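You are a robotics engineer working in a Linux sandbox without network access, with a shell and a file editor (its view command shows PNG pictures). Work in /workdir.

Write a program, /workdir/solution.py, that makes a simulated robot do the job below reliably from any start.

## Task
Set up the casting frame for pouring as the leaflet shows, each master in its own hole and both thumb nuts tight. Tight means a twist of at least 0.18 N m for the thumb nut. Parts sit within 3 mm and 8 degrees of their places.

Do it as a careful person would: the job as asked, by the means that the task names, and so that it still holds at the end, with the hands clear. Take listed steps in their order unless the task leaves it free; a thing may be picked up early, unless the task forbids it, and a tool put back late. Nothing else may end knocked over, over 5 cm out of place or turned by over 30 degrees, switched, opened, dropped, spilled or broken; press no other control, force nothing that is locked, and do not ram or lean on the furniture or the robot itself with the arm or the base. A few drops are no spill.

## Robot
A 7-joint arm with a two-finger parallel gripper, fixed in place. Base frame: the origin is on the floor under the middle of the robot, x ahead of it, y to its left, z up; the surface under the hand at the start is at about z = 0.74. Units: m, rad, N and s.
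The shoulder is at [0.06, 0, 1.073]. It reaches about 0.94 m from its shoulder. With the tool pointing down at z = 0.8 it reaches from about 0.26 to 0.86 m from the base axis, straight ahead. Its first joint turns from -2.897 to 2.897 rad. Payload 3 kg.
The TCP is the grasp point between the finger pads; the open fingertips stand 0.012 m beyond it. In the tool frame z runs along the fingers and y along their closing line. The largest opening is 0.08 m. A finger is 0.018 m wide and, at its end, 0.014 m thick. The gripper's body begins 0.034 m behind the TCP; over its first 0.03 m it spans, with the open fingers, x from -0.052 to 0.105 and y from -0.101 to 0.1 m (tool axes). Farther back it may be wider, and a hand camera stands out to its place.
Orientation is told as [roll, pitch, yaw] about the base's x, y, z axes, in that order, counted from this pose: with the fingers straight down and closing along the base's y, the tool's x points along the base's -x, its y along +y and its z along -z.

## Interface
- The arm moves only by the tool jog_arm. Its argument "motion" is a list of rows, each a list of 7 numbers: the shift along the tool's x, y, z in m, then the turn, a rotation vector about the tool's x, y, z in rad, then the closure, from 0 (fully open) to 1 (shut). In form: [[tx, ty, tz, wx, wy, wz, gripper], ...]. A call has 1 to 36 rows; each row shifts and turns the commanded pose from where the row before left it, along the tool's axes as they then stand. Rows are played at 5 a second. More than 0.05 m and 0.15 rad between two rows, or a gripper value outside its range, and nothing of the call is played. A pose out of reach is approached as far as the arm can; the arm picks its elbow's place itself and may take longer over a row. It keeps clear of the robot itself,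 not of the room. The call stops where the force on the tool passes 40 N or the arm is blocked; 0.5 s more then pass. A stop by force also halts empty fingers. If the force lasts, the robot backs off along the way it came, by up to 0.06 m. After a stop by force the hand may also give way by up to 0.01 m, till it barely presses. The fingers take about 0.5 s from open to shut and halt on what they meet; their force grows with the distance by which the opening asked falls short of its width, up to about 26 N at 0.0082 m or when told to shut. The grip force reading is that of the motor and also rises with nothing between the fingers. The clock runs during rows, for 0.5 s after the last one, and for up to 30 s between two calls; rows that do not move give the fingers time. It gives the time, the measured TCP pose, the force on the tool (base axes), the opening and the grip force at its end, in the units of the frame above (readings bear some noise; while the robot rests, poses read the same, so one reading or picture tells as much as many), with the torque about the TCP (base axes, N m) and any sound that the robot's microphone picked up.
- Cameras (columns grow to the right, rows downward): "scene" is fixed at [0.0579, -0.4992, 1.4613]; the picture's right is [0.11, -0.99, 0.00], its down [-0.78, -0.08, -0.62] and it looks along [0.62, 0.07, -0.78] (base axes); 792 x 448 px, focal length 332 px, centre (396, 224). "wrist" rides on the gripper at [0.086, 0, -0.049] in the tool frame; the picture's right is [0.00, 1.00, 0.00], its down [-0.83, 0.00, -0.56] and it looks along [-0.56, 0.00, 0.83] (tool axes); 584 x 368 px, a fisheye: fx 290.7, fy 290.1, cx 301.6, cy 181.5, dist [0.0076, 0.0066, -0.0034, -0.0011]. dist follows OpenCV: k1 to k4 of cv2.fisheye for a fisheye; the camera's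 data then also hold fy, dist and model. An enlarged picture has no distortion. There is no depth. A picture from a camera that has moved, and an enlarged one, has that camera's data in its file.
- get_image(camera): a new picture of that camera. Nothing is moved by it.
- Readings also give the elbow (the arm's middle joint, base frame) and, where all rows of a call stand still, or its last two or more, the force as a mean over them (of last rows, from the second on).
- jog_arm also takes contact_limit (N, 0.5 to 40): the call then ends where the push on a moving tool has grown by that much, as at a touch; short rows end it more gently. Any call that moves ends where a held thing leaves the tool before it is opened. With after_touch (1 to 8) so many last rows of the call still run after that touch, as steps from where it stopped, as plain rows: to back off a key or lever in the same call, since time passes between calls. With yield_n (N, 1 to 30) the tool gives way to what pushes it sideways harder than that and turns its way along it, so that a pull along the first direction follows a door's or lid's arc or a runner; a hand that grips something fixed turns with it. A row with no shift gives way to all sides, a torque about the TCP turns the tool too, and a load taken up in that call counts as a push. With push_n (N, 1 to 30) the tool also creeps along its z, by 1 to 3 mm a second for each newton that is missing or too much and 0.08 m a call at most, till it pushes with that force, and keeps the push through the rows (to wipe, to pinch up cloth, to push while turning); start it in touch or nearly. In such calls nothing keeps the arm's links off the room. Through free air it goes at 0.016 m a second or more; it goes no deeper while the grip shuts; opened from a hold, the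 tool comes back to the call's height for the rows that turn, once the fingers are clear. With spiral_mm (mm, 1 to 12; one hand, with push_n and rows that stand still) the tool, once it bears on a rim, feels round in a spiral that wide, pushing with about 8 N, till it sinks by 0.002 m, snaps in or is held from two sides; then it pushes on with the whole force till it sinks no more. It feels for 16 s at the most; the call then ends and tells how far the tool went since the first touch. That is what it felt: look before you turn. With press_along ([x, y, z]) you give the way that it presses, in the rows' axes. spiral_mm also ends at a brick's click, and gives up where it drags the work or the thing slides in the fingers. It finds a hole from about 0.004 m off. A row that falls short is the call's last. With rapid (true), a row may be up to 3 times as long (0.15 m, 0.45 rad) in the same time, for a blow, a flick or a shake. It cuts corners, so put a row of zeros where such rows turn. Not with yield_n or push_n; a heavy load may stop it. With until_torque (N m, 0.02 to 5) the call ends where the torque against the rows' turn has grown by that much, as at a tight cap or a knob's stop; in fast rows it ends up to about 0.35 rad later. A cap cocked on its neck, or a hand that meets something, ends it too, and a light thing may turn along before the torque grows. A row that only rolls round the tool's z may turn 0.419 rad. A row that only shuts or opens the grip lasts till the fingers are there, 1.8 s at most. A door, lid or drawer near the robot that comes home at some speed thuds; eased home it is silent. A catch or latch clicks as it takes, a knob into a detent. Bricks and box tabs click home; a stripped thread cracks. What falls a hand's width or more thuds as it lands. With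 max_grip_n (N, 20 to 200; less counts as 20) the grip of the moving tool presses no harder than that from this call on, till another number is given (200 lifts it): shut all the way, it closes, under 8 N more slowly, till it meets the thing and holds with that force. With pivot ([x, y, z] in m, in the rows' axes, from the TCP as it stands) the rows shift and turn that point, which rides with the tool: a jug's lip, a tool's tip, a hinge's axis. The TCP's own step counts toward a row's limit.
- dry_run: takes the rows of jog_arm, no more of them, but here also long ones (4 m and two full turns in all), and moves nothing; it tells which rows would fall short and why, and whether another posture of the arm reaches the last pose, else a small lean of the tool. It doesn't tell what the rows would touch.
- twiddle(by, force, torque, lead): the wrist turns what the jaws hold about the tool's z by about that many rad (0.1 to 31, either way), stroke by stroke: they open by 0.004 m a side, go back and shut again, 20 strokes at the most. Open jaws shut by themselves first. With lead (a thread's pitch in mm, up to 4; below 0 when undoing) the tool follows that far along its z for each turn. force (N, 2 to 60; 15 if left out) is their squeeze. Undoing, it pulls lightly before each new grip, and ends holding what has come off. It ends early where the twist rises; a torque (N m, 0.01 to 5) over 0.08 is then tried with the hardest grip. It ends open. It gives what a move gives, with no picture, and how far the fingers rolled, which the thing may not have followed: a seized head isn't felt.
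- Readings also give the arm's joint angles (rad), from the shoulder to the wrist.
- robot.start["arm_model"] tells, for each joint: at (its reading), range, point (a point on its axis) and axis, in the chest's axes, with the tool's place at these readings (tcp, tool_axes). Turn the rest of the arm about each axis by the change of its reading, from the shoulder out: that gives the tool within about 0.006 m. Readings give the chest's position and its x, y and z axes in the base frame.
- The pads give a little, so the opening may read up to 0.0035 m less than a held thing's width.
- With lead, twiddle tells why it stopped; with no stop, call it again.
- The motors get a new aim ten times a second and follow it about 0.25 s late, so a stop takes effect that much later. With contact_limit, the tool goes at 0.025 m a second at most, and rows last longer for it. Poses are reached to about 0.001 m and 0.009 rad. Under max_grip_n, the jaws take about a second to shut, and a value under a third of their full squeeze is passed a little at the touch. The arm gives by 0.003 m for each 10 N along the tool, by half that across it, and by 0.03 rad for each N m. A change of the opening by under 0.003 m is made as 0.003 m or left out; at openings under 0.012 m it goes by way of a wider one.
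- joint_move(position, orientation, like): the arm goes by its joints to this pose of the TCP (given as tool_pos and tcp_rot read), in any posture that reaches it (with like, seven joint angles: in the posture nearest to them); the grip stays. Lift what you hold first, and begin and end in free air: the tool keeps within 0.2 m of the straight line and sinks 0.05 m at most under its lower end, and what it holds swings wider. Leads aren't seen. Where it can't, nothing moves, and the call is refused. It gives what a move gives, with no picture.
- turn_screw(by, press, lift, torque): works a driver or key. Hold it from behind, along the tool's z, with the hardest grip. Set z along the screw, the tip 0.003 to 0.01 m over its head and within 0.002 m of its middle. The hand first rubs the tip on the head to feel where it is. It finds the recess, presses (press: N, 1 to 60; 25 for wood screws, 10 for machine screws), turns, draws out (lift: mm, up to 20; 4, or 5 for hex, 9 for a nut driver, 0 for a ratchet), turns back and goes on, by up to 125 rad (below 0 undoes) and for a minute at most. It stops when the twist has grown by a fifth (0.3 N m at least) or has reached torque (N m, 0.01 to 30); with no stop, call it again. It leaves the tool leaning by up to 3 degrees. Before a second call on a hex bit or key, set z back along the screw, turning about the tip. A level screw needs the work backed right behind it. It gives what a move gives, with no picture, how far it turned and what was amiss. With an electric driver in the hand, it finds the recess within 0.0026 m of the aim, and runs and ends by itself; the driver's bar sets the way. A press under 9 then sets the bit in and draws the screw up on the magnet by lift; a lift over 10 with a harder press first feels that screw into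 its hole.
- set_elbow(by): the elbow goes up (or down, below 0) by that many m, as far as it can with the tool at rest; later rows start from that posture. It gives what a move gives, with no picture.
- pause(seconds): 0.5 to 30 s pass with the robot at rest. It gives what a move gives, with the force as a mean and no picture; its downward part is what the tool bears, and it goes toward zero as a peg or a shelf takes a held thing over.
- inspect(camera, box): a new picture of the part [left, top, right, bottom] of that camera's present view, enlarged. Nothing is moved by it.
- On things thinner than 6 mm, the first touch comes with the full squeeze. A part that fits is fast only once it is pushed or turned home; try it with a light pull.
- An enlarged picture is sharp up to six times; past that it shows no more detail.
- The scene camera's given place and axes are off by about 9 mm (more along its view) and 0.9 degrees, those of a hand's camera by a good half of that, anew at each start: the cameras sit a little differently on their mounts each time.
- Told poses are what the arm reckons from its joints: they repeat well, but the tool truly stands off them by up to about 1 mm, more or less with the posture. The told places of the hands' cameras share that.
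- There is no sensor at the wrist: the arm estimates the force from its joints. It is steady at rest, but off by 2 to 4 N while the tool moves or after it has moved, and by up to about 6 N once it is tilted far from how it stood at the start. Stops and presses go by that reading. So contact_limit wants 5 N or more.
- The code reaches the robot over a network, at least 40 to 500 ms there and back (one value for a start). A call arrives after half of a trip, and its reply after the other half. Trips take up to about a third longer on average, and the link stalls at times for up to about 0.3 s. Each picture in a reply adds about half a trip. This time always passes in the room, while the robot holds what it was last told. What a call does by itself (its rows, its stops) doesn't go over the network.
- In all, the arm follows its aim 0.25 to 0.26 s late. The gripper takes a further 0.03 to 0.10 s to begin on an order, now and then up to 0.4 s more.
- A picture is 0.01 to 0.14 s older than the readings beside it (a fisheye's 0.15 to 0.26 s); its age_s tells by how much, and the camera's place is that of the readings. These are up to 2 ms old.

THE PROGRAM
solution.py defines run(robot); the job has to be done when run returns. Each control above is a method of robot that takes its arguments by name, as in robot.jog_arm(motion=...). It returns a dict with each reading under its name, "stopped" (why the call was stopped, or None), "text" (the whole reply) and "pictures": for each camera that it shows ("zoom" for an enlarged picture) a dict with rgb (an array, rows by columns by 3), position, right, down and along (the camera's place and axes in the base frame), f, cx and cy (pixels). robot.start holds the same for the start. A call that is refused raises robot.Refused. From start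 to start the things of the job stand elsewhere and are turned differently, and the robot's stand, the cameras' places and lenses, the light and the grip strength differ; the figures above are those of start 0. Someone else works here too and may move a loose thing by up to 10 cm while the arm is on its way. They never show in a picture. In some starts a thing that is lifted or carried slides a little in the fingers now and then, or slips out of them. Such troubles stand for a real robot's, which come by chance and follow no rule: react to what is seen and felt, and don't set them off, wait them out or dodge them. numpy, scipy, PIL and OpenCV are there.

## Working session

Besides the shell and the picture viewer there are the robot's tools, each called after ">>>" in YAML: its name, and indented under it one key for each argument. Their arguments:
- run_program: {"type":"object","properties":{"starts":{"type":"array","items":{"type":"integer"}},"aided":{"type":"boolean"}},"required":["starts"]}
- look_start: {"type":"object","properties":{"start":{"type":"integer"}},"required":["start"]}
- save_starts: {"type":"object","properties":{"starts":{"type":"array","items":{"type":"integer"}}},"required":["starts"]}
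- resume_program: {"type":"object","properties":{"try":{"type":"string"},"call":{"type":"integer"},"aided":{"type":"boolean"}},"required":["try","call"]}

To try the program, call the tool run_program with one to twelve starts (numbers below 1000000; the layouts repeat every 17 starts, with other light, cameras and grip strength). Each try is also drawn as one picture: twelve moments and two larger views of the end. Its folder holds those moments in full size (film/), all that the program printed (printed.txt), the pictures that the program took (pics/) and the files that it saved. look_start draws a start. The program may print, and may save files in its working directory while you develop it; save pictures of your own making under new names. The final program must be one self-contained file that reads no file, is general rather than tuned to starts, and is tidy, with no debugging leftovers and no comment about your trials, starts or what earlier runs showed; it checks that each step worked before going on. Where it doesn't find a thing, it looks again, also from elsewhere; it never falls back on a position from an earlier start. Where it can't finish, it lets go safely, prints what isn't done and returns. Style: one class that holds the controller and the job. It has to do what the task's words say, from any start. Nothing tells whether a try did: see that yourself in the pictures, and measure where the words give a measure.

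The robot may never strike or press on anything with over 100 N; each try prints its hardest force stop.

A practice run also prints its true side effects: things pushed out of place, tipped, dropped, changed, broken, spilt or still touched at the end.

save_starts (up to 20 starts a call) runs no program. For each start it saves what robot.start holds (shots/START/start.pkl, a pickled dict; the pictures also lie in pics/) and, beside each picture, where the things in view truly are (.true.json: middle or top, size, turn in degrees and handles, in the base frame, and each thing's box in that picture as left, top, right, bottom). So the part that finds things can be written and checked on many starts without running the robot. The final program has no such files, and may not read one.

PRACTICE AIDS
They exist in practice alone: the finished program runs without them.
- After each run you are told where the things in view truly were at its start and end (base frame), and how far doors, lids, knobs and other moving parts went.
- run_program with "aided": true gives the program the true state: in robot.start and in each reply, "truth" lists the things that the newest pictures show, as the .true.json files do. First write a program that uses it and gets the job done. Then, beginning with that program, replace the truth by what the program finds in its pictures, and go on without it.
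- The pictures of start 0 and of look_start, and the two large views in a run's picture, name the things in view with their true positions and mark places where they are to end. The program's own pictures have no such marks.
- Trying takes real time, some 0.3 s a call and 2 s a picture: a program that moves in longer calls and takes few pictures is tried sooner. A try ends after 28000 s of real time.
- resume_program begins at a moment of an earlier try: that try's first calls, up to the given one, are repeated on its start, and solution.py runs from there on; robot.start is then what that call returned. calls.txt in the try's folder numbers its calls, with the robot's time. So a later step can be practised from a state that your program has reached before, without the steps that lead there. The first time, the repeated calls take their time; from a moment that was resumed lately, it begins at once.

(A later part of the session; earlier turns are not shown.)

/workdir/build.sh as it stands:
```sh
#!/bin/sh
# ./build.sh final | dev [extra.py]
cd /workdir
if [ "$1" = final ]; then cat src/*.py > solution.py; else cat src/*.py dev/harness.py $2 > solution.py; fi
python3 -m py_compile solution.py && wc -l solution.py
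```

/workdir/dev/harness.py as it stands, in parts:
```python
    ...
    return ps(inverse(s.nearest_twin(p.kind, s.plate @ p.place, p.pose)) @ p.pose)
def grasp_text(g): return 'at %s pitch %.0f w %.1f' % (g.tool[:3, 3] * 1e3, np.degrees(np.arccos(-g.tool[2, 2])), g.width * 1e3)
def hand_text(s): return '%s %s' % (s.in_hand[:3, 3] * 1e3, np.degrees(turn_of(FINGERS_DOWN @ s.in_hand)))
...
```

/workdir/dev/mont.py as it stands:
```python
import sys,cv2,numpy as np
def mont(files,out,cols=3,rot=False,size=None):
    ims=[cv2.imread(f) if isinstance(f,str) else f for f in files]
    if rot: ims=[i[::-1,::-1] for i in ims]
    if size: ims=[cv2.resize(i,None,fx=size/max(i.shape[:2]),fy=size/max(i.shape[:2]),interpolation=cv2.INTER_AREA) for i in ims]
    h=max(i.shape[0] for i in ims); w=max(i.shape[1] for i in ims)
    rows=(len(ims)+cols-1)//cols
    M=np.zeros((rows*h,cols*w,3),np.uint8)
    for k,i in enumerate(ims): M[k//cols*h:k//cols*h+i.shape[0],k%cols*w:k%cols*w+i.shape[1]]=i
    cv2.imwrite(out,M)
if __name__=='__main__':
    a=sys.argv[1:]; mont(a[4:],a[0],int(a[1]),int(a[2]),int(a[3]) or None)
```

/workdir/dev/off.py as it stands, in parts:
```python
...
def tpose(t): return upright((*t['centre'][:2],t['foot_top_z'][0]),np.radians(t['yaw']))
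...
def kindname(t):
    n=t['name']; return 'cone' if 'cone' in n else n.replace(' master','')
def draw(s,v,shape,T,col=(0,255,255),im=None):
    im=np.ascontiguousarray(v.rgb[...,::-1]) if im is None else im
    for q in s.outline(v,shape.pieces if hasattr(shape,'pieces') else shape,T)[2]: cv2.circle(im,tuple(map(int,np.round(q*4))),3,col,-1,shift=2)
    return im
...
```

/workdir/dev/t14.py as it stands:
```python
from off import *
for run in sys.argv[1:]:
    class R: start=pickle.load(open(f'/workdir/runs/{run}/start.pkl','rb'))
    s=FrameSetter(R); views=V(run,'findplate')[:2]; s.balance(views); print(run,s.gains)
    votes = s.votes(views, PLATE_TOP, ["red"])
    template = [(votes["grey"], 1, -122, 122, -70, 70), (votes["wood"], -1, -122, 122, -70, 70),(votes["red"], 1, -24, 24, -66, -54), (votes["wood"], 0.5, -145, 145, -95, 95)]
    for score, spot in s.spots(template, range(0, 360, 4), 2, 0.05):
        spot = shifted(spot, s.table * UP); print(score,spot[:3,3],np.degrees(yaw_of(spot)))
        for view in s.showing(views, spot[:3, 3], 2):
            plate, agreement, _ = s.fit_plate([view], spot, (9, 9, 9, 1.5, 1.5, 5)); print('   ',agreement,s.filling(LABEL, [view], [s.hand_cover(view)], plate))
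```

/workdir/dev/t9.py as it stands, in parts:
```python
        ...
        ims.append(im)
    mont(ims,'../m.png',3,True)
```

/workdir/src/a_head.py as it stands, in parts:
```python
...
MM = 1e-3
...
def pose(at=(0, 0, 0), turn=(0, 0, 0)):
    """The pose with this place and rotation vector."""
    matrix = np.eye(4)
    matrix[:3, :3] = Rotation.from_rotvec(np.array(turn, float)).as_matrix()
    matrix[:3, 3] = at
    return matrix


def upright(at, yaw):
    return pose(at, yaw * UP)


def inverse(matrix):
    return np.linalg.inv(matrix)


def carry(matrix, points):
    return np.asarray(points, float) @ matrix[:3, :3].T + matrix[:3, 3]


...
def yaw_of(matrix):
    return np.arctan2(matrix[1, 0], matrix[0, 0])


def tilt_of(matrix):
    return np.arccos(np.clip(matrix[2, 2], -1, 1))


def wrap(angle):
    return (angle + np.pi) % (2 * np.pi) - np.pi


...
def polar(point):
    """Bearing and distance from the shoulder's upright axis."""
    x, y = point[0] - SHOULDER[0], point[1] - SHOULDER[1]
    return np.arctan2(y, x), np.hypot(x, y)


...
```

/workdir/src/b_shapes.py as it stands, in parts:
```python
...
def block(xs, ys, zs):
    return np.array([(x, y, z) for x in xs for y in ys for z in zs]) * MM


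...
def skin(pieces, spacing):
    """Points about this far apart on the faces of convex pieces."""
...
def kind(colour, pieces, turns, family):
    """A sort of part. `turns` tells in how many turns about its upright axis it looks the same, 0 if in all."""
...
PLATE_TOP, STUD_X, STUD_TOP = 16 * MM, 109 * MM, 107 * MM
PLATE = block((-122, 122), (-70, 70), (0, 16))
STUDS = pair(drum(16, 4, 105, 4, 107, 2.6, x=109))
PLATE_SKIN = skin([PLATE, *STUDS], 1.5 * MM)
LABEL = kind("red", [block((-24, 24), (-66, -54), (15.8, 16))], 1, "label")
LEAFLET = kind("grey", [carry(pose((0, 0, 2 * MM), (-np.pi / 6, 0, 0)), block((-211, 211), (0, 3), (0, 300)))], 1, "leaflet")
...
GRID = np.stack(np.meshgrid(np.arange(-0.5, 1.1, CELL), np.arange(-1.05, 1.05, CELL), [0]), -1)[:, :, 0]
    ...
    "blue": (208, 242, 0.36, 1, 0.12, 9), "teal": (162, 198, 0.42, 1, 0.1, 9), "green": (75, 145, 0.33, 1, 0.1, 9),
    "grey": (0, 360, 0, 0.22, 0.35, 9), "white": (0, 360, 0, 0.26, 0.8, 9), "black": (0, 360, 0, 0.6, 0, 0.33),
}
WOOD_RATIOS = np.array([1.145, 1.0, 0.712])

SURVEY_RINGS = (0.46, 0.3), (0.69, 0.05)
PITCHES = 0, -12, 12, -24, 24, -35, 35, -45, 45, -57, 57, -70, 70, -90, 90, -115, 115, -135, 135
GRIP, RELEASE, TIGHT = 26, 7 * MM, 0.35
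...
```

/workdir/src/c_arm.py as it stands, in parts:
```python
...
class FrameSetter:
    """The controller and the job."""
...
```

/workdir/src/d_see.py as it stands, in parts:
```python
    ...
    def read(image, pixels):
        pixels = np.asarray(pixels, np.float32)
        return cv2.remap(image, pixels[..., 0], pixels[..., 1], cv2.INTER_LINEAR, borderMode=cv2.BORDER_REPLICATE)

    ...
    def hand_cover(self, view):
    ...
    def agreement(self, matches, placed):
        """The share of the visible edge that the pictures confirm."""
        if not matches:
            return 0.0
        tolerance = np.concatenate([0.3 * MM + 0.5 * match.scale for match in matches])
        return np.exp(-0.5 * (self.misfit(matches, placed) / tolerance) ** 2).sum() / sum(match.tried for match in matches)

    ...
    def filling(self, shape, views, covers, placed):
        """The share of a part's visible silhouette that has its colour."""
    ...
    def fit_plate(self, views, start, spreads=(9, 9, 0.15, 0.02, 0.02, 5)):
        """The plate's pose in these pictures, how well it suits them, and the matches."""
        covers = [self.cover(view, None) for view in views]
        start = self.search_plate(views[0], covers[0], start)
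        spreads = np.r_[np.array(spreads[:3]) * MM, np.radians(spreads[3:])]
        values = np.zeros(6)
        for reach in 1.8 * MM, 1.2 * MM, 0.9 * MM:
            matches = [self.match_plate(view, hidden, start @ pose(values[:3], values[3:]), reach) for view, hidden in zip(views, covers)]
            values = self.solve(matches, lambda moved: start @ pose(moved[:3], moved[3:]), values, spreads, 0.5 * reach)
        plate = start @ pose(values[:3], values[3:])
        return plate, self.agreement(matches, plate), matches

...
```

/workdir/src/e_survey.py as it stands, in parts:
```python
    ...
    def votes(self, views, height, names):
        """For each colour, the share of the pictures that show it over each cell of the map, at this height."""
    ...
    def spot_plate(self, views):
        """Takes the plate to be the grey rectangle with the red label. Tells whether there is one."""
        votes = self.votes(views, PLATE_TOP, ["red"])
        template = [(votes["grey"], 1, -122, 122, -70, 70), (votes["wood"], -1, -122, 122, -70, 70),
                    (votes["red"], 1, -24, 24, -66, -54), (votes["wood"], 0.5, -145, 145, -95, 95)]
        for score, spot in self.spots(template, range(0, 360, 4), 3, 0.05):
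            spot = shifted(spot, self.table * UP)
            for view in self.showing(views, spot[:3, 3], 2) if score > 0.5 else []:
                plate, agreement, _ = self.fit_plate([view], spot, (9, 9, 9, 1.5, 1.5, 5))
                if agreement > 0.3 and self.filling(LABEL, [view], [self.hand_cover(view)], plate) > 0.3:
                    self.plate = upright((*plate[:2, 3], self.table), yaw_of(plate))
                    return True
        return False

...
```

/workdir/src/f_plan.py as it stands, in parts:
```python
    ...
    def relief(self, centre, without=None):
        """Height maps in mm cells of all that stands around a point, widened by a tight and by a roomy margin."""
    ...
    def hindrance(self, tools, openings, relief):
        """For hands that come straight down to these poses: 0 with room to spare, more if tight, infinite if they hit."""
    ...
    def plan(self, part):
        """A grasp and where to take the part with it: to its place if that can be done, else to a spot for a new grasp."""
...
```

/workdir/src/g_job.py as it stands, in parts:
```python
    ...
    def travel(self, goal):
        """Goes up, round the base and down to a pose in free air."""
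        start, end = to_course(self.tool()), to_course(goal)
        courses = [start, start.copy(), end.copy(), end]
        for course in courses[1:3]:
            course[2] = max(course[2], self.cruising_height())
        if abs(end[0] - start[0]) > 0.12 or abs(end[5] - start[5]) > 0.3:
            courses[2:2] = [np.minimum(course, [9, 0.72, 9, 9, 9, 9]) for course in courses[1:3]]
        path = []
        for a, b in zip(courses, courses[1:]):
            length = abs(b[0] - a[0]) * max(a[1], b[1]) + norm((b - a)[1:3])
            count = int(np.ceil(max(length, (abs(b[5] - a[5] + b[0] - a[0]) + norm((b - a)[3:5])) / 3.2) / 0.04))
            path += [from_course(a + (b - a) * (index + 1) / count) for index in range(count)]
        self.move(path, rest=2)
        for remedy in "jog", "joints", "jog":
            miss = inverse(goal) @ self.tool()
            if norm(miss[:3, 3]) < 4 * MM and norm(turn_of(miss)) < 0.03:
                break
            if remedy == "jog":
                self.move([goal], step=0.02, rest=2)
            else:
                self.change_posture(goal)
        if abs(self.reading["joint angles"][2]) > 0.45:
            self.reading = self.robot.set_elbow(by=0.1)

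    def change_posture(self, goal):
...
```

View /workdir/m.png

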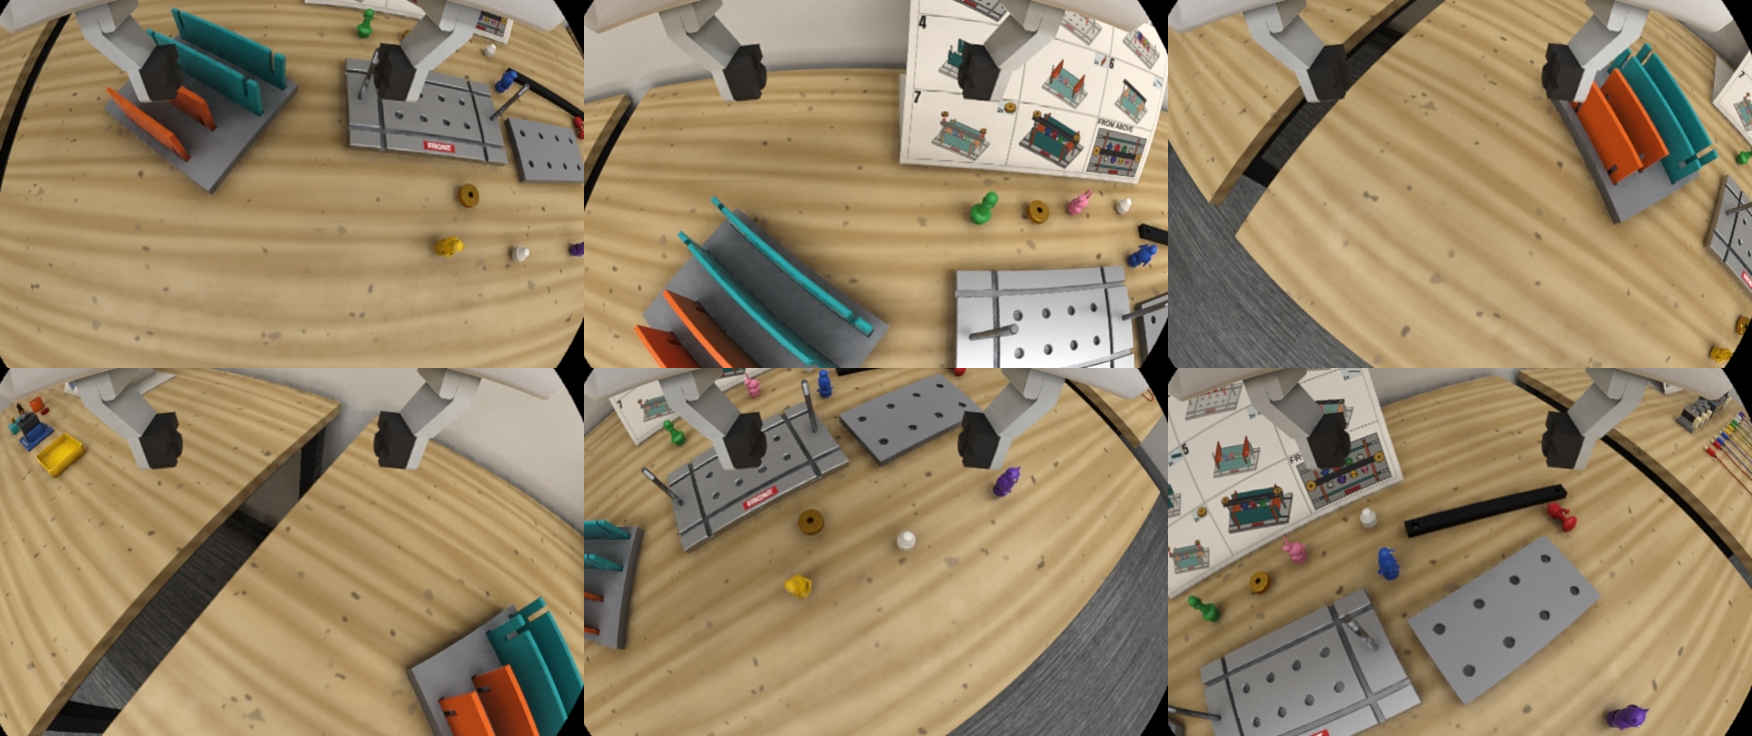

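```bash
cd /workdir && python3 - <<'E'
p='src/b_shapes.py'; s=open(p).read()
s=s.replace('LABEL = kind("red",','LABEL = kind("label",')
s=s.replace('''PLATE = block((-122, 122), (-70, 70), (0, 16))
''','''PLATE = kind("grey", [block((-122, 122), (-70, 70), (0, 16))], 1, "plate")
''').replace("PLATE_SKIN = skin([PLATE, *STUDS], 1.5 * MM)","PLATE_SKIN = np.vstack([PLATE.skin, skin(STUDS, 1.5 * MM)])")
s=s.replace('''"black": (0, 360, 0, 0.6, 0, 0.33),
''','''"black": (0, 360, 0, 0.6, 0, 0.33),
    "label": (340, 375, 0.22, 1, 0.3, 9),
''')
s=s.replace("SURVEY_RINGS = (0.46, 0.3), (0.69, 0.05)","SURVEY_RINGS = (0.5, 0.22), (0.66, 0.1)")
open(p,'w').write(s)
p='src/d_see.py'; s=open(p).read()
s=s.replace("        return plate, self.agreement(matches, plate), matches","        return plate, self.agreement(matches, plate) * min(1, self.filling(PLATE, views, covers, plate) / 0.7), matches")
open(p,'w').write(s)
p='src/e_survey.py'; s=open(p).read()
s=s.replace('self.votes(views, PLATE_TOP, ["red"])','self.votes(views, PLATE_TOP, ["label"])').replace('(votes["red"], 1, -24','(votes["label"], 1, -24')
s=s.replace("if agreement > 0.3 and self.filling(LABEL, [view], [self.hand_cover(view)], plate) > 0.3:","if agreement > 0.5 and self.filling(LABEL, [view], [self.hand_cover(view)], plate) > 0.4:")
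open(p,'w').write(s)
p='src/g_job.py'; s=open(p).read()
s=s.replace('''        if abs(self.reading["joint angles"][2]) > 0.45:
            self.reading = self.robot.set_elbow(by=0.1)
''','')
open(p,'w').write(s)
E
cd dev; sed -i 's/"red"/"label"/g; s/print(score,spot\[:3,3\],np.degrees(yaw_of(spot)))/print("  %.2f"%score,spot[:2,3],round(np.degrees(yaw_of(spot))),end="")/; s/print(.   .,agreement,s.filling(LABEL, \[view\], \[s.hand_cover(view)\], plate))/print(" (%.2f %.2f)"%(agreement,s.filling(LABEL, [view], [s.hand_cover(view)], plate)),end="")/; s/\[:2\]; s.balance/[k:k+2]; s.balance/; s/^for run in sys.argv\[1:\]:/for run,k in product(sys.argv[1:],(0,2)):/; s/print(run,s.gains)/print("\\n",run,k,end="")/' t14.py; python3 t14.py 012_start{1,2,4,7,8,16}
```

```text
 012_start1 0  1.29 [ 0.64 -0.1 ] -100 (0.69 0.00) (0.77 0.86)  0.83 [ 0.62 -0.43] 72 (0.43 0.58)
 012_start1 2  0.88 [ 0.67 -0.38] 0 (0.10 0.37) (0.18 0.73)  0.59 [ 0.62 -0.43] 88 (0.16 0.69) (0.08 0.25)
 012_start2 0  1.38 [ 0.75 -0.12] 0 (0.75 0.86) (0.80 0.00)  0.84 [ 0.71 -0.41] 116 (0.33 0.72)
 012_start2 2  0.77 [0.7  0.27] -88 (0.15 0.44) (0.13 0.00)  0.72 [0.58 0.26] 88 (0.24 0.00) (0.12 0.00)
 012_start4 0  1.47 [0.7 0. ] 92 (0.71 0.85) (0.81 0.77)  0.71 [0.62 0.24] -100 (0.21 0.00) (0.26 0.27)
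 012_start4 2  1.16 [0.7  0.01] 92 (0.85 0.74)  0.66 [0.22 0.44] 92 (0.64 0.00)
 012_start7 0  1.21 [ 0.66 -0.2 ] -92 (0.70 0.00) (0.78 0.78)  0.85 [0.7  0.09] -120 (0.22 0.00) (0.10 0.63)
 012_start7 2  0.59 [0.19 0.44] 88 (0.48 0.00)  0.43 [0.66 0.14] -136 (0.13 0.11) (0.19 0.09)
 012_start8 0  0.70 [ 0.72 -0.33] 40 (0.32 0.00) (0.30 0.00)  0.68 [ 0.65 -0.32] 148 (0.39 0.00)
 012_start8 2  1.36 [0.53 0.5 ] -44 (0.72 0.83)  0.80 [0.82 0.6 ] 24 (0.48 0.04)
 012_start16 0  0.73 [ 0.77 -0.31] 136 (0.50 0.00) (0.51 0.00)  0.71 [ 0.7  -0.31] 164 (0.54 0.00) (0.53 0.00)
 012_start16 2  1.33 [0.47 0.54] -40 (0.77 0.77)  0.65 [0.65 0.37] -136 (0.12 0.31) (0.25 0.95)
```

```bash
cd /workdir/dev && cat > t15.py <<'E'
from off import *
import json
def load(k):
    class R: start=pickle.load(open(f'../shots/{k}/start.pkl','rb'))
    s=FrameSetter(R); T={}
    for f in glob.glob(f'../shots/{k}/pics/*.true.json'):
        d=json.load(open(f)); d=d if isinstance(d,list) else d.get('things',d)
        for t in d: T[(t['name'],tuple(t['centre']))]=t
    T=list(T.values()); s.plate=tpose([t for t in T if 'plate' in t['name']][0])
    for p in s.parts:
        t=[t for t in T if kindname(t)==p.name][0]; T.remove(t); p.pose=tpose(t)
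        if t['tilt']>5: p.pose=upright((*t['centre'][:2],.7525),k)@pose(turn=(1.5,0,0))@pose(-p.kind.middle)
    s.raised=np.zeros(GRID.shape[:2],bool); s.bare=(np.abs(carry(inverse(s.plate),GRID)[...,:2])>[.125,.075]).any(-1)&(np.abs(wrap(np.arctan2(GRID[...,1],GRID[...,0]-.06)-polar(s.plate[:3,3])[0]))<.8)
    return s
G={}
for k in map(int,sys.argv[1:]):
    s=load(k); s.known_grasps=G; out=[]; t0=time.time()
    for p in s.parts:
        txt=p.name[:5]
        for i in range(4):
            try: g,goal,direct=s.plan(p)
            except Setback as e: txt+=' FAIL'; p.pose=s.plate@p.place; break
            tool=goal@g.tool; h=s.hindrance(tool[None],np.array([g.width+RELEASE]),s.relief(goal[:3,3],p))[0]
            txt+=' %s%.0f/%.0f/%.0f%s'%('' if direct else 'P',g.tool[2 if p.kind.family in('master','nut') else 0,3]*1e3,np.degrees(np.arccos(-g.tool[2,2])),g.width*1e3,'*'*int(2*h)); p.pose=goal
            if direct: break
        out.append(txt)
    print(k,'%.0fs'%(time.time()-t0),' | '.join(out))
print({k:len(v) for k,v in G.items()})
E
time python3 t15.py 0 1 2 3 4 5 6 7 8 9 10 11 12 13 14 15 16
```

```text
0 7s cone 21/0/20 | mushr 44/0/26 | pengu 54/12/18 | pawn 45/0/15 | cone 23/12/20* | rabbi 23/24/20 | owl 44/0/26 | cat 54/0/12 | long  -9/0/6 | long  9/0/6 | short -18/12/6 | short 18/12/6 | clamp 0/0/20 | thumb 16/0/30 | thumb 16/0/30
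1 5s cone 23/12/20 | mushr FAIL | pengu P21/45/26 25/0/26 | pawn 45/0/15 | cone 23/12/20* | rabbi 23/24/20 | owl 44/0/26 | cat 54/0/12 | long  -9/0/6 | long  9/0/6 | short -18/12/6 | short 18/12/6 | clamp 0/0/20 | thumb 16/0/30 | thumb 15/0/30
2 8s cone 21/0/20 | mushr 43/0/26 | pengu 54/0/18 | pawn 45/0/15 | cone 23/24/20 | rabbi P32/12/16 42/12/11 | owl 44/nan/26 | cat 54/0/12 | long  9/0/6 | long  -9/0/6 | short -18/12/6 | short -18/12/6 | clamp FAIL | thumb 16/0/30 | thumb P16/0/30 P16/0/30 P16/0/30 P16/0/30
3 5s cone 21/0/20 | mushr 46/12/26 | pengu 54/0/18 | pawn 45/0/15 | cone 23/12/20* | rabbi 23/24/20 | owl 44/0/26 | cat 54/12/12 | long  -9/0/6 | long  9/0/6 | short -18/12/6 | short 18/12/6 | clamp 0/0/20 | thumb 16/0/30 | thumb 16/0/30
4 6s cone 21/0/20 | mushr 46/35/26 | pengu 25/0/26 | pawn 45/0/15 | cone 23/12/20* | rabbi P32/0/16 23/24/20 | owl 44/nan/26 | cat P52/45/13 54/0/12 | long  9/0/6 | long  -9/0/6 | short 18/12/6 | short -18/12/6 | clamp FAIL | thumb 16/0/30 | thumb 16/0/30
5 6s cone 21/0/20 | mushr 43/0/26 | pengu 54/0/18 | pawn 45/0/15 | cone 23/12/20* | rabbi 23/12/20 | owl 44/0/26 | cat 54/0/12 | long  -9/0/6 | long  9/0/6 | short -18/12/6 | short 18/12/6 | clamp 0/0/20 | thumb 16/0/30 | thumb P16/12/30 16/0/30
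6 5s cone 21/0/20 | mushr 44/0/26 | pengu 25/0/26 | pawn 45/0/15 | cone 23/24/20 | rabbi 23/12/20 | owl 44/0/26 | cat 54/0/12 | long  -9/0/6 | long  9/0/6 | short -18/12/6 | short 18/12/6 | clamp -48/12/20 | thumb 16/0/30 | thumb 16/0/30
7 5s cone 21/0/20 | mushr FAIL | pengu 54/0/18 | pawn 45/0/15 | cone 23/24/20 | rabbi 23/24/20 | owl 44/0/26 | cat 54/0/12 | long  -9/0/6 | long  -9/0/6 | short -18/12/6 | short 18/12/6 | clamp FAIL | thumb 15/0/30 | thumb 16/0/30
8 6s cone 23/12/20 | mushr 44/0/26 | pengu 25/0/26 | pawn 45/0/15 | cone 23/12/20* | rabbi P22/35/20 42/12/11 | owl FAIL | cat 54/0/12 | long  -9/0/6 | long  9/0/6 | short -27/0/6 | short -27/0/6 | clamp 0/0/20 | thumb P15/12/30 16/0/30 | thumb 16/0/30
9 6s cone 21/0/20 | mushr 43/0/26 | pengu 54/24/18 | pawn 45/0/15 | cone 23/12/20* | rabbi 23/12/20 | owl P40/45/26 44/0/26 | cat 54/0/12 | long  -9/0/6 | long  -9/0/6 | short -18/12/6 | short 18/12/6 | clamp 0/0/20 | thumb 16/0/30 | thumb 16/0/30
10 5s cone 21/0/20 | mushr 43/0/26 | pengu 25/0/26 | pawn 45/0/15 | cone 23/12/20* | rabbi 23/24/20 | owl 44/0/26 | cat 54/12/12 | long  -9/0/6 | long  9/0/6 | short -18/12/6 | short 18/12/6 | clamp 2/12/20 | thumb 16/0/30 | thumb 16/0/30
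11 5s cone 21/0/20 | mushr 43/0/26 | pengu 25/0/26 | pawn 45/12/15 | cone 23/12/20* | rabbi 23/12/20 | owl 44/0/26 | cat 54/0/12 | long  -9/0/6 | long  9/0/6 | short -18/12/6 | short 18/12/6 | clamp 0/0/20 | thumb 16/0/30 | thumb 15/0/30
12 6s cone 21/0/20 | mushr 43/0/26 | pengu 54/0/18 | pawn 45/0/15 | cone 23/12/20* | rabbi 42/24/11 | owl 44/0/26 | cat 54/0/12 | long  -9/0/6 | long  9/0/6 | short -18/12/6 | short 18/12/6 | clamp -33/12/20 | thumb 16/0/30 | thumb 16/0/30
13 5s cone 21/0/20 | mushr 43/0/26 | pengu 54/0/18 | pawn 56/0/14 | cone 23/12/20* | rabbi 42/12/11 | owl 44/0/26 | cat 54/0/12 | long  9/0/6 | long  -9/0/6 | short -18/12/6 | short -18/12/6 | clamp FAIL | thumb 16/0/30 | thumb 16/0/30
14 6s cone 21/0/20 | mushr 44/0/26 | pengu 54/0/18 | pawn 45/0/15 | cone 23/12/20* | rabbi 23/12/20 | owl 44/0/26 | cat 54/0/12 | long  -9/0/6 | long  9/0/6 | short -18/12/6 | short 18/12/6 | clamp P-94/12/20 0/0/20 | thumb 16/0/30 | thumb 16/0/30
15 5s cone 21/0/20 | mushr 44/12/26 | pengu 54/0/18 | pawn 45/0/15 | cone 23/12/20* | rabbi 23/24/20 | owl 44/nan/26 | cat 54/0/12 | long  9/0/6 | long  -9/0/6 | short -18/12/6 | short -18/12/6 | clamp 0/0/20 | thumb 15/0/30 | thumb 16/0/30
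16 6s cone 21/0/20 | mushr 43/0/26 | pengu P29/35/31 54/0/18 | pawn 45/0/15 | cone 23/12/20* | rabbi 23/12/20 | owl 44/0/26 | cat 54/12/12 | long  -9/0/6 | long  9/0/6 | short -18/12/6 | short 18/12/6 | clamp 0/0/20 | thumb 16/0/30 | thumb 16/0/30
{'cone': 2622, 'mushroom': 1292, 'penguin': 356, 'pawn': 2608, 'rabbit': 868, 'owl': 1180, 'cat': 1374, 'long wall': 260, 'short wall': 260, 'clamp bar': 2700, 'thumb nut': 1368}/workdir/dev/t15.py:24: RuntimeWarning: invalid value encountered in arccos
  txt+=' %s%.0f/%.0f/%.0f%s'%('' if direct else 'P',g.tool[2 if p.kind.family in('master','nut') else 0,3]*1e3,np.degrees(np.arccos(-g.tool[2,2])),g.width*1e3,'*'*int(2*h)); p.pose=goal

real	1m42.392s
user	1m40.320s
sys	0m2.004s
```

```bash
cd /workdir && sed -i 's/np.degrees(np.arccos(-g.tool\[2, 2\]))/np.degrees(np.arccos(min(1, -g.tool[2, 2])))/' dev/harness.py && ./build.sh dev
```

```text
1413 solution.py
```

>>> run_program:
  starts: [0,3]

```text
start 0: the program ran to its end; ended at 662 s after 411 calls; force stops 0; side effects: none; picture: runs/013_start0/film.png
truly, at the start (base frame, m): casting plate middle [0.638, -0.043, 0.794], turned -88.0 degrees; locating cone middle [0.802, -0.122, 0.754], turned 135.0 degrees; owl master middle [0.618, -0.555, 0.77], turned 51.0 degrees; cat master middle [0.567, -0.214, 0.768], turned -113.0 degrees; rabbit master middle [0.501, -0.138, 0.767], turned 132.0 degrees; penguin master middle [0.784, -0.413, 0.767], turned -34.0 degrees; mushroom master middle [0.739, -0.293, 0.765], turned -140.0 degrees; pawn master middle [0.707, -0.37, 0.769], turned -22.0 degrees; locating cone middle [0.665, -0.511, 0.754], turned 177.0 degrees; long wall middle [0.657, 0.231, 0.782], turned -101.0 degrees;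 short wall middle [0.563, 0.25, 0.782], turned -101.0 degrees; long wall middle [0.704, 0.221, 0.782], turned -101.0 degrees; short wall middle [0.61, 0.24, 0.782], turned -101.0 degrees; clamp bar middle [0.457, -0.367, 0.746], turned 107.0 degrees; thumb nut middle [0.457, 0.14, 0.747], turned 84.0 degrees; thumb nut middle [0.802, -0.056, 0.747], turned 137.0 degrees
truly, at the end (base frame, m): casting plate middle [0.638, -0.043, 0.794], turned -88.0 degrees; locating cone middle [0.66, -0.096, 0.764], turned 157.0 degrees; owl master middle [0.618, -0.555, 0.77], turned 51.0 degrees; cat master middle [0.567, -0.214, 0.768], turned -113.0 degrees; rabbit master middle [0.501, -0.138, 0.767], turned 132.0 degrees; penguin master middle [0.656, 0.011, 0.777], turned -89.0 degrees; mushroom master middle [0.657, -0.025, 0.774], turned -91.0 degrees; pawn master middle [0.658, -0.06, 0.779], turned 61.0 degrees; locating cone middle [0.615, 0.01, 0.764], turned -122.0 degrees; long wall middle [0.657, 0.231, 0.782], turned -101.0 degrees; short wall middle [0.563, 0.25, 0.782], turned -101.0 degrees; long wall middle [0.704, 0.221, 0.782], turned -101.0 degrees; short wall middle [0.61, 0.24, 0.782], turned -101.0 degrees; clamp bar middle [0.457, -0.367, 0.746], turned 107.0 degrees; thumb nut middle [0.457, 0.14, 0.747], turned 84.0 degrees; thumb nut middle [0.802, -0.056, 0.747], turned 137.0 degrees
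Trying again: there is no way to grasp the cone.
Trying again: the cone is not where it was.
Trying again: the cone is not where it was.
Not done: the cone could not be put in its place.

start 3: the program ran to its end; ended at 1075 s after 657 calls; force stops 0; side effects: none; picture: runs/013_start3/film.png
truly, at the start (base frame, m): casting plate middle [0.615, -0.086, 0.794], turned -95.0 degrees; locating cone middle [0.525, -0.406, 0.754], turned 168.0 degrees; owl master middle [0.368, -0.259, 0.77], turned -138.0 degrees; cat master middle [0.795, -0.327, 0.768], turned 70.0 degrees; rabbit master middle [0.785, -0.168, 0.767], turned 171.0 degrees; penguin master middle [0.494, -0.25, 0.767], turned 12.0 degrees; mushroom master middle [0.799, -0.394, 0.765], turned -170.0 degrees; pawn master middle [0.46, -0.326, 0.769], turned -146.0 degrees; locating cone middle [0.679, -0.301, 0.754], turned 116.0 degrees; long wall middle [0.659, 0.18, 0.782], turned -82.0 degrees; short wall middle [0.564, 0.167, 0.782], turned -82.0 degrees; long wall middle [0.707, 0.186, 0.782], turned -82.0 degrees; short wall middle [0.611, 0.174, 0.782], turned -82.0 degrees; clamp bar middle [0.721, -0.35, 0.746], turned -107.0 degrees; thumb nut middle [0.475, 0.122, 0.747], turned 61.0 degrees; thumb nut middle [0.764, -0.038, 0.747], turned -89.0 degrees
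truly, at the end (base frame, m): casting plate middle [0.615, -0.086, 0.794], turned -95.0 degrees; locating cone middle [0.63, -0.142, 0.764], turned -154.0 degrees; owl master middle [0.368, -0.259, 0.77], turned -138.0 degrees; cat master middle [0.795, -0.327, 0.768], turned 70.0 degrees; rabbit master middle [0.785, -0.168, 0.767], turned 171.0 degrees; penguin master middle [0.494, -0.25, 0.767], turned 12.0 degrees; mushroom master middle [0.799, -0.394, 0.765], turned -170.0 degrees; pawn master middle [0.46, -0.326, 0.769], turned -146.0 degrees; locating cone middle [0.703, -0.245, 0.75], turned 177.0 degrees; long wall middle [0.659, 0.18, 0.782], turned -82.0 degrees; short wall middle [0.564, 0.167, 0.782], turned -82.0 degrees; long wall middle [0.707, 0.186, 0.782], turned -82.0 degrees; short wall middle [0.611, 0.174, 0.782], turned -82.0 degrees; clamp bar middle [0.721, -0.35, 0.746], turned -107.0 degrees; thumb nut middle [0.475, 0.122, 0.747], turned 61.0 degrees; thumb nut middle [0.764, -0.038, 0.747], turned -89.0 degrees
Trying again: the cone does not go home.
Trying again: the cone does not go home.
Trying again: the cone is not where it was.
Trying again: the cone has been moved.
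Trying again: there is no way to grasp the cone.
Trying again: there is no way to grasp the cone.
Trying again: there is no way to grasp the cone.
Trying again: there is no way to grasp the cone.
Not done: the cone could not be put in its place.
```

```bash
cd /workdir && cut -c1-190 runs/013_start0/log.txt | head -130
```

```text
  25.7 #16  calibrate True n6 mount [ 5.4 -3.5 -1.3] [-7.9 -1.1  1.7] plate [638.4 -42.9 739.8 y-87.9 t0.0]
  52.3 #36  fit_plate v16 0.68 moved [-0.1 -1.2 -0.0 y0.3 t0.0]
  52.3 #36  spot_parts leaflet [872.3 -124.9 739.9 y-88.6 t0.0] missing []
  52.3 #36  ===== cone 0 real 66
  93.3 #42  fit_anew v19 [803.0 -121.5 739.9 y9.9 t0.0] 0.85
  93.3 #42  plan at [ 0.1  0.  20.8] pitch 0 w 19.7 goal [659.4 -96.0 749.8 y32.4 t0.0] direct True
  98.7 #45  fit v22 0.94 moved [0.1 -0.0 -0.0 y0.0 t0.0]
 104.4 #49  lower False miss [ 0.5  0.5 -0.2] mrad [ 2.2 -5.8  5.2]
 108.1 #52  pick width 18.9 force [-1.5, 0.8, -1.2] [ 0.4  0.1 20.5] [ 0.3  0.2 -0.3]
 111.3 #54  fit v23 0.74 moved [1.0 -0.3 0.1 y0.5 t3.8]
 111.3 #54  fit v23 0.72 moved [12.2 -1.0 -10.1 y4.6 t1.5]
 111.3 #54  fit v23 0.71 moved [12.2 -1.1 -4.1 y-1.1 t1.4]
 111.3 #54  measure_held [-0.6 -0.2 20.4] [-0.1 -3.6  0.2]
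 111.3 #55  fit_plate v24 0.77 moved [0.1 1.5 0.1 y-0.2 t0.0]
 117.4 #59  lower False miss [-0.1  0.2 -0.4] mrad [-1.8 -7.2  5.1]
 117.4 #60  fit v25 0.85 moved [1.5 -0.2 -0.2 y0.2 t4.8]
 117.4 #60  fit v25 0.66 moved [17.8 -2.9 -15.7 y2.3 t7.0]
 117.4 #60  fit v25 0.71 moved [13.2 -2.7 -6.9 y5.0 t5.3]
 117.4 #60  measure_held [-2.1 -0.4 20.5] [-0.9 -8.4  0.4]
 117.4 #61  fit_plate v26 0.77 moved [0.1 -0.2 -0.0 y-0.0 t0.0]
 120.4 #63  lower False miss [-0.   0.7 -0.2] mrad [ 2.8  2.2 -0.4]
 122.6 #64       ! jog_arm stopped in row 8: the force on the tool changed by as much as was asked; the commanded pose now lies on the row's line, as far along as the tool got ['tool_pos: [0
 123.5 #65  rise 11.5
 125.6 #67  lower False miss [ 0.2 -0.2  0.2] mrad [-2.3 -4.6  1. ]
 125.6 #68  fit v27 0.87 moved [0.5 0.3 -0.1 y0.2 t1.5]
 125.6 #68  fit v27 0.79 moved [-0.5 -0.1 1.8 y-1.3 t6.2]
 125.6 #68  fit v27 0.64 moved [3.7 0.2 5.8 y0.1 t17.7]
 125.6 #68  measure_held [-2.5 -0.1 20.5] [ 0.  -9.6  0.6]
 125.6 #69  fit_plate v28 0.78 moved [-0.3 0.1 0.1 y0.0 t0.0]
 128.1 #71  lower False miss [-0.3  0.1  0.2] mrad [-1.4 -1.3 -2. ]
 129.9 #72       ! jog_arm stopped in row 6: the force on the tool changed by as much as was asked; the commanded pose now lies on the row's line, as far along as the tool got ['tool_pos: [0
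 130.7 #73  rise 9.9
 132.8 #75  lower False miss [ 0.  -0.1  0.2] mrad [ 0.  2. -0.]
 132.8 #76  fit v29 0.84 moved [-0.2 0.0 0.1 y0.1 t0.8]
 132.8 #76  fit v29 0.76 moved [-2.1 0.1 2.2 y-0.8 t3.4]
 132.8 #76  fit v29 0.72 moved [-0.9 0.4 4.6 y1.8 t4.2]
 132.8 #76  measure_held [-2.3 -0.1 20.5] [ 0.  -8.8  0.7]
 132.8 #77  fit_plate v30 0.76 moved [0.1 -0.1 0.1 y-0.0 t0.0]
 135.4 #79  lower False miss [-0.2  0.3  0.4] mrad [-3.5 -1.2 -1.2]
 137.1 #80       ! jog_arm stopped in row 6: the force on the tool changed by as much as was asked; the commanded pose now lies on the row's line, as far along as the tool got ['tool_pos: [0
 137.8 #81  rise 9.5
 140.0 #83  lower False miss [-0.5 -0.2  0.3] mrad [-3.5 -1.2 -0. ]
 140.0 #84  fit v31 0.84 moved [0.1 0.1 -0.0 y0.0 t0.4]
 140.0 #84  fit v31 0.82 moved [-1.8 0.2 -0.8 y-3.3 t10.1]
 140.0 #84  fit v31 0.75 moved [5.3 -0.3 -2.7 y-0.4 t10.2]
 140.0 #84  measure_held [-2.4 -0.  20.4] [ 0.3 -9.   0.8]
 140.0 #85  fit_plate v32 0.78 moved [-0.0 0.1 0.1 y-0.0 t0.0]
 142.4 #87  lower False miss [ 0.4 -0.6 -0.3] mrad [ 2.8 -0.3  0. ]
 144.2 #88       ! jog_arm stopped in row 6: the force on the tool changed by as much as was asked; the commanded pose now lies on the row's line, as far along as the tool got ['tool_pos: [0
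 145.0 #89  rise 9.8
 147.1 #91  lower False miss [-0.2  0.3  0.5] mrad [ 2.8 -0.3  0.3]
 147.1 #92  fit v33 0.86 moved [0.0 -0.0 -0.0 y-0.0 t0.1]
 147.1 #92  fit v33 0.86 moved [0.1 -0.2 -0.1 y1.1 t0.5]
 147.1 #92  fit v33 0.79 moved [1.2 0.2 1.7 y1.0 t11.3]
 147.1 #92  measure_held [-2.5 -0.  20.5] [ 0.3 -9.   0.7]
 147.1 #93  fit_plate v34 0.79 moved [0.1 -0.1 0.0 y0.0 t0.0]
 149.6 #95  lower False miss [ 0.1 -0.2  0.4] mrad [ 0.9  0.5 -0. ]
 151.9 #96       ! jog_arm stopped in row 9: the force on the tool changed by as much as was asked; the commanded pose now lies on the row's line, as far along as the tool got ['tool_pos: [0
 151.9 #96  insert [2.4 -0.3 0.7 y0.0 t0.3]
 164.9 #105  fit_anew v35 [660.7 -96.0 749.6 y-35.6 t1.3] 0.88
 164.9 #105  is_home True [0.2 0.1 -0.2 y-0.0 t1.3]
 164.9 #105  fit_part [0.2 0.1 -0.2 y-0.0 t1.3]
 164.9 #105  ===== mushroom 1 real 136
 175.6 #111  fit_anew v38 [740.3 -292.6 739.8 y-138.2 t0.2] 0.76
 175.6 #111  plan at [-0.1  0.  43.6] pitch 0 w 26.0 goal [657.9 -24.0 749.8 y-87.9 t0.0] direct True
 180.8 #114  fit v41 0.76 moved [-0.1 0.1 -0.0 y-0.0 t0.0]
 186.2 #118  lower False miss [-0.3 -0.1  0.2] mrad [6.6 3.  0.5]
 189.7 #121  pick width 24.0 force [-0.5, -0.7, -0.8] [-0.1 -0.3 43.7] [  -0.4   -0.5 -150. ]
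 193.9 #123  fit v42 0.86 moved [-0.5 0.6 0.0 y0.1 t1.0]
 193.9 #123  fit v42 0.69 moved [-2.1 1.4 -2.5 y2.8 t1.2]
 193.9 #123  fit v42 0.71 moved [-1.6 1.2 4.1 y20.7 t0.8]
 193.9 #123  measure_held [-0.9 -0.6 43.7] [   0.7   -1.2 -150. ]
 193.9 #124  fit_plate v43 0.73 moved [0.0 -0.2 0.0 y-0.1 t0.0]
 199.9 #128  lower False miss [-0.3  0.  -0. ] mrad [-1.8  6.1 -2.4]
 199.9 #129  fit v44 0.84 moved [0.1 -0.0 0.0 y0.0 t0.1]
 199.9 #129  fit v44 0.68 moved [-1.6 1.0 -2.8 y3.4 t2.2]
 199.9 #129  fit v44 0.70 moved [-1.0 0.6 4.1 y20.8 t1.7]
 199.9 #129  measure_held [-0.8 -0.6 43.7] [   0.6   -1.2 -149.9]
 199.9 #130  fit_plate v45 0.77 moved [0.2 -0.2 0.0 y-0.0 t0.0]
 202.4 #132  lower False miss [ 0.2 -0.2  0.2] mrad [-0.1  1.2 -2.1]
 204.5 #133       ! jog_arm stopped in row 8: the force on the tool changed by as much as was asked; the commanded pose now lies on the row's line, as far along as the tool got ['tool_pos: [
 205.2 #134  rise 11.5
 207.4 #136  lower False miss [-0.5  0.6  0.4] mrad [-0.   5.6 -1.1]
 207.4 #137  fit v46 0.83 moved [-0.9 0.7 -0.0 y0.1 t1.5]
 207.4 #137  fit v46 0.66 moved [-2.8 1.9 -3.2 y1.9 t1.0]
 207.4 #137  fit v46 0.70 moved [-1.8 1.3 4.3 y22.2 t0.2]
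 207.4 #137  measure_held [-1.9 -0.8 43.7] [   2.4   -2.1 -149.8]
 207.4 #138  fit_plate v47 0.76 moved [0.0 0.0 0.0 y0.0 t0.0]
 210.0 #140  lower False miss [-0.   0.2 -0.2] mrad [0.7 2.3 3.6]
 212.4 #141  insert [0.3 -0.0 -0.5 y-0.1 t0.0]
 225.7 #150  fit_anew v48 [658.4 -23.9 749.2 y-88.1 t1.3] 0.81
 225.7 #150  is_home True [-0.3 0.8 -0.6 y-0.1 t1.3]
 225.7 #150  fit_part [-0.3 0.8 -0.6 y-0.1 t1.3]
 225.7 #150  ===== penguin 2 real 178
 237.5 #156  fit_anew v51 [786.0 -413.2 739.7 y-34.1 t0.0] 0.85
 237.5 #156  plan at [-1.7 -3.5 54.3] pitch 12 w 18.4 goal [656.3 11.7 749.8 y-88.0 t0.0] direct True
 243.9 #159  fit v54 0.97 moved [-0.5 -0.2 0.0 y0.1 t0.0]
 249.4 #163  lower False miss [-0.1  0.6 -0.6] mrad [-2.3  1.1  6.8]
 252.7 #166  pick width 17.8 force [-0.7, -0.1, -1.5] [ 9.9  3.5 54.4] [-0.  12.3 -0.4]
 257.9 #168  fit v55 0.45 moved [2.3 -6.3 0.1 y1.4 t6.8]
 257.9 #168  fit v55 0.93 moved [0.5 -9.9 0.4 y-2.4 t11.7]
 257.9 #168  fit v55 0.91 moved [0.5 -9.9 6.5 y-2.2 t11.6]
 257.9 #168  measure_held [ 9.4 -6.4 54.1] [-11.9  11.9  -1.5]
 257.9 #169  fit_plate v56 0.78 moved [-0.6 -0.1 -0.0 y-0.0 t0.0]
 264.3 #173  lower False miss [-0.4 -0.3 -0.1] mrad [-4.4 -2.7 -5.3]
 264.3 #174  fit v57 0.93 moved [-0.0 -0.1 0.0 y-0.3 t0.2]
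 264.3 #174  measure_held [ 9.4 -6.5 54.1] [-12.1  12.   -1.8]
 264.3 #175  fit_plate v58 0.71 moved [-0.2 0.2 -0.0 y-0.0 t0.0]
 266.7 #177  lower False miss [0.2 0.2 0.7] mrad [5.5 2.9 7.7]
 269.4 #178       ! jog_arm stopped in row 9: the force on the tool changed by as much as was asked; the commanded pose now lies on the row's line, as far along as the tool got ['tool_pos: [
 269.4 #178  insert [0.0 0.3 0.0 y-0.1 t0.2]
 283.2 #187  fit_anew v59 [656.3 11.8 750.0 y-88.9 t0.3] 0.95
 283.2 #187  is_home True [0.6 -0.1 0.1 y-0.9 t0.3]
 283.2 #187  fit_part [0.6 -0.1 0.1 y-0.9 t0.3]
 283.2 #187  ===== pawn 3 real 213
 295.3 #193  fit_anew v62 [708.3 -369.5 740.0 y8.9 t0.0] 0.85
 295.3 #193  plan at [ 0.1 -0.1 44.9] pitch 0 w 15.4 goal [658.9 -59.5 749.8 y92.0 t0.0] direct True
 301.6 #196  fit v65 0.93 moved [0.0 0.3 -0.1 y-0.0 t0.1]
 307.4 #200  lower False miss [ 0.9 -0.2  0.8] mrad [0.7 4.8 2.5]
 310.9 #203  pick width 14.3 force [-0.2, 0.6, -2.2] [ 0.8  0.1 45.7] [-0.  -0.3 29.9]
 315.4 #205  fit v66 0.95 moved [0.5 -0.8 -0.2 y-0.4 t1.3]
 315.4 #205  measure_held [-0.  -0.4 45.9] [-0.7 -1.4 29.5]
 315.4 #206  fit_plate v67 0.74 moved [0.6 0.1 -0.0 y0.1 t0.0]
 321.7 #210  lower False miss [-0.4 -0.2 -0.2] mrad [-1.7  4.4 -0.2]
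 321.7 #211  fit v68 0.95 moved [0.0 -0.1 -0.0 y-0.4 t0.1]
 321.7 #211  measure_held [-0.1 -0.5 45.9] [-0.9 -1.4 29. ]
 321.7 #212  fit_plate v69 0.80 moved [-0.1 0.3 -0.0 y-0.0 t0.0]
 323.9 #214  lower False miss [ 0.3 -0.  -0.2] mrad [ 0.4 -6.3  0.2]
 326.9 #215       ! jog_arm stopped in row 9: the force on the tool changed by as much as was asked; the commanded pose now lies on the row's line, as far along as the tool got ['tool_pos: [
 326.9 #215  insert [0.0 -0.2 0.0 y-0.0 t0.0]
```

```bash
cd /workdir/dev && cat >> off.py <<'E'
def restore(s,d):
    for k,v in d.items():
        if k not in('parts','held','n'): setattr(s,k,v)
    for p,q in zip(s.parts,d['parts']): vars(p).update(q)
    s.held=None if d['held'] is None else s.parts[d['held']]
def L(run,n):
    """setter in the state of picture n, and that view"""
    class R: start=pickle.load(open(f'/workdir/runs/{run}/start.pkl','rb'))
    f=glob.glob(f'/workdir/runs/{run}/v_{n:03d}_*.pkl')[0]; d=pickle.load(open(f,'rb')); d['rgb']=cv2.imdecode(d['rgb'],1); d['maps']={}; d['id']=n; d['tag']=f.split('_')[-1][:-4]
    s=FrameSetter(R); restore(s,d['state']); return s,SimpleNamespace(**d)
def ST(run,name):
    class R: start=pickle.load(open(f'/workdir/runs/{run}/start.pkl','rb'))
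    s=FrameSetter(R); restore(s,pickle.load(open(sorted(glob.glob(f'/workdir/runs/{run}/state_{name}*.pkl'))[0],'rb'))); return s
def ps(T): return 'None' if T is None else '[%.1f %.1f %.1f y%.1f t%.1f]' % (*(T[:3, 3] * 1e3), np.degrees(yaw_of(T)), np.degrees(tilt_of(T)))
E
cat > sh.py <<'E'
# sh.py run cols size n... : pictures with the believed poses drawn in
from off import *
a=sys.argv[1:]; ims=[]
for n in a[3:]:
    s,v=L(a[0],int(n)); im=np.ascontiguousarray(v.rgb[...,::-1])
    for p in s.parts:
        T=v.tool@s.in_hand if p is s.held else p.pose
        if T is not None: draw(s,v,p.kind,T,(0,255,255) if p is not s.held else (255,0,255),im)
    im=np.ascontiguousarray(im[::-1,::-1]); cv2.putText(im,f'{n} {v.tag}',(5,25),0,0.9,(255,255,255),2); ims.append(im)
mont(ims,'../m.png',int(a[1]),False,int(a[2]) or None)
E
python3 sh.py 013_start0 4 450 23 25 24 26 33 42 55 66; sed -n 131,200p ../runs/013_start0/log.txt | grep -v "fit_plate\|lower\|rise\|jog_arm" | cut -c1-150
```

```text
 339.4 #224  fit_anew v70 [659.1 -60.2 749.1 y14.0 t0.1] 0.88
 339.4 #224  is_home True [-0.2 -0.2 -0.7 y0.0 t0.1]
 339.4 #224  fit_part [-0.2 -0.2 -0.7 y0.0 t0.1]
 339.4 #224  ===== cone 4 real 248
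 352.1 #230  fit_anew v73 [665.9 -510.7 739.8 y6.4 t0.0] 0.92
 352.1 #230  SETBACK in plan there is no way to grasp the cone
 377.2 #252  spot_parts leaflet [872.0 -124.5 739.9 y-88.6 t0.0] missing []
 377.2 #252  recover 
 412.9 #258  fit_anew v86 [666.0 -511.1 739.9 y1.5 t0.0] 0.92
 412.9 #258  plan at [-1.5  2.5 22.7] pitch 24 w 19.8 goal [615.5 10.4 749.8 y62.2 t0.0] direct True
 419.0 #261  fit v89 0.88 moved [0.1 0.2 -0.0 y0.0 t0.0]
 428.1 #268  pick width 18.7 force [-0.1, 1.6, -1.3] [ 5.6 -0.  21.6] [12.4 21.7 59.1]
 434.3 #270  fit v90 0.81 moved [0.3 -0.7 -0.0 y-0.0 t2.3]
 434.3 #270  fit v90 0.49 moved [-14.2 26.7 2.3 y1.0 t17.0]
 434.3 #270  fit v90 0.51 moved [-15.9 32.6 10.3 y4.7 t16.9]
 434.3 #270  measure_held [ 5.  -0.2 21.9] [11.3 19.6 59.2]
 440.6 #276  fit v92 0.87 moved [0.0 -0.2 -0.1 y-0.3 t0.1]
 440.6 #276  fit v92 0.57 moved [3.6 1.9 4.5 y-7.0 t7.7]
 440.6 #276  fit v92 0.39 moved [-24.3 49.6 17.1 y5.7 t38.5]
 440.6 #276  measure_held [ 4.9 -0.2 22. ] [11.3 19.6 58.9]
 447.9 #284  fit v94 0.87 moved [0.2 -0.3 -0.0 y0.1 t0.9]
 447.9 #284  fit v94 0.64 moved [-4.3 8.1 3.8 y-3.3 t10.0]
 447.9 #284  fit v94 0.36 moved [-21.9 45.5 15.9 y-3.9 t44.4]
 447.9 #284  measure_held [ 4.6 -0.2 22.1] [10.8 18.7 59. ]
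 455.0 #292  fit v96 0.89 moved [0.0 -0.1 -0.0 y-0.0 t0.3]
 455.0 #292  fit v96 0.66 moved [-1.0 -3.0 4.0 y-3.2 t12.4]
 455.0 #292  fit v96 0.42 moved [-24.1 49.9 18.4 y4.1 t46.8]
 455.0 #292  measure_held [ 4.5 -0.3 22.2] [10.6 18.5 59. ]
 462.2 #300  fit v98 0.89 moved [-0.0 -0.0 0.0 y0.1 t0.2]
 462.2 #300  fit v98 0.51 moved [1.0 -6.7 6.9 y-1.7 t31.4]
 462.2 #300  fit v98 0.51 moved [-25.0 52.2 19.3 y8.7 t60.6]
 462.2 #300  measure_held [ 4.4 -0.3 22.2] [10.6 18.7 59.1]
 469.5 #308  fit v100 0.88 moved [-0.0 0.0 0.0 y-0.1 t0.2]
 469.5 #308  fit v100 0.45 moved [-16.4 28.7 7.1 y-0.2 t1.2]
 469.5 #308  fit v100 0.38 moved [-23.3 45.3 18.9 y5.7 t47.8]
 469.5 #308  measure_held [ 4.5 -0.3 22.1] [10.7 18.7 59. ]
 474.3 #312  insert [0.6 -0.9 -0.7 y0.0 t0.4]
 489.9 #321  fit_anew v102 [618.8 8.6 758.3 y98.3 t28.2] 0.34
 514.9 #343  spot_parts leaflet [872.8 -125.0 739.9 y-88.5 t0.1] missing []
 514.9 #343  recover 
 546.2 #349  fit_anew v115 [557.2 -32.1 817.5 y-10.0 t64.9] 0.30
 570.2 #371  spot_parts leaflet [873.0 -124.8 739.9 y-88.6 t0.0] missing ['cone']
```

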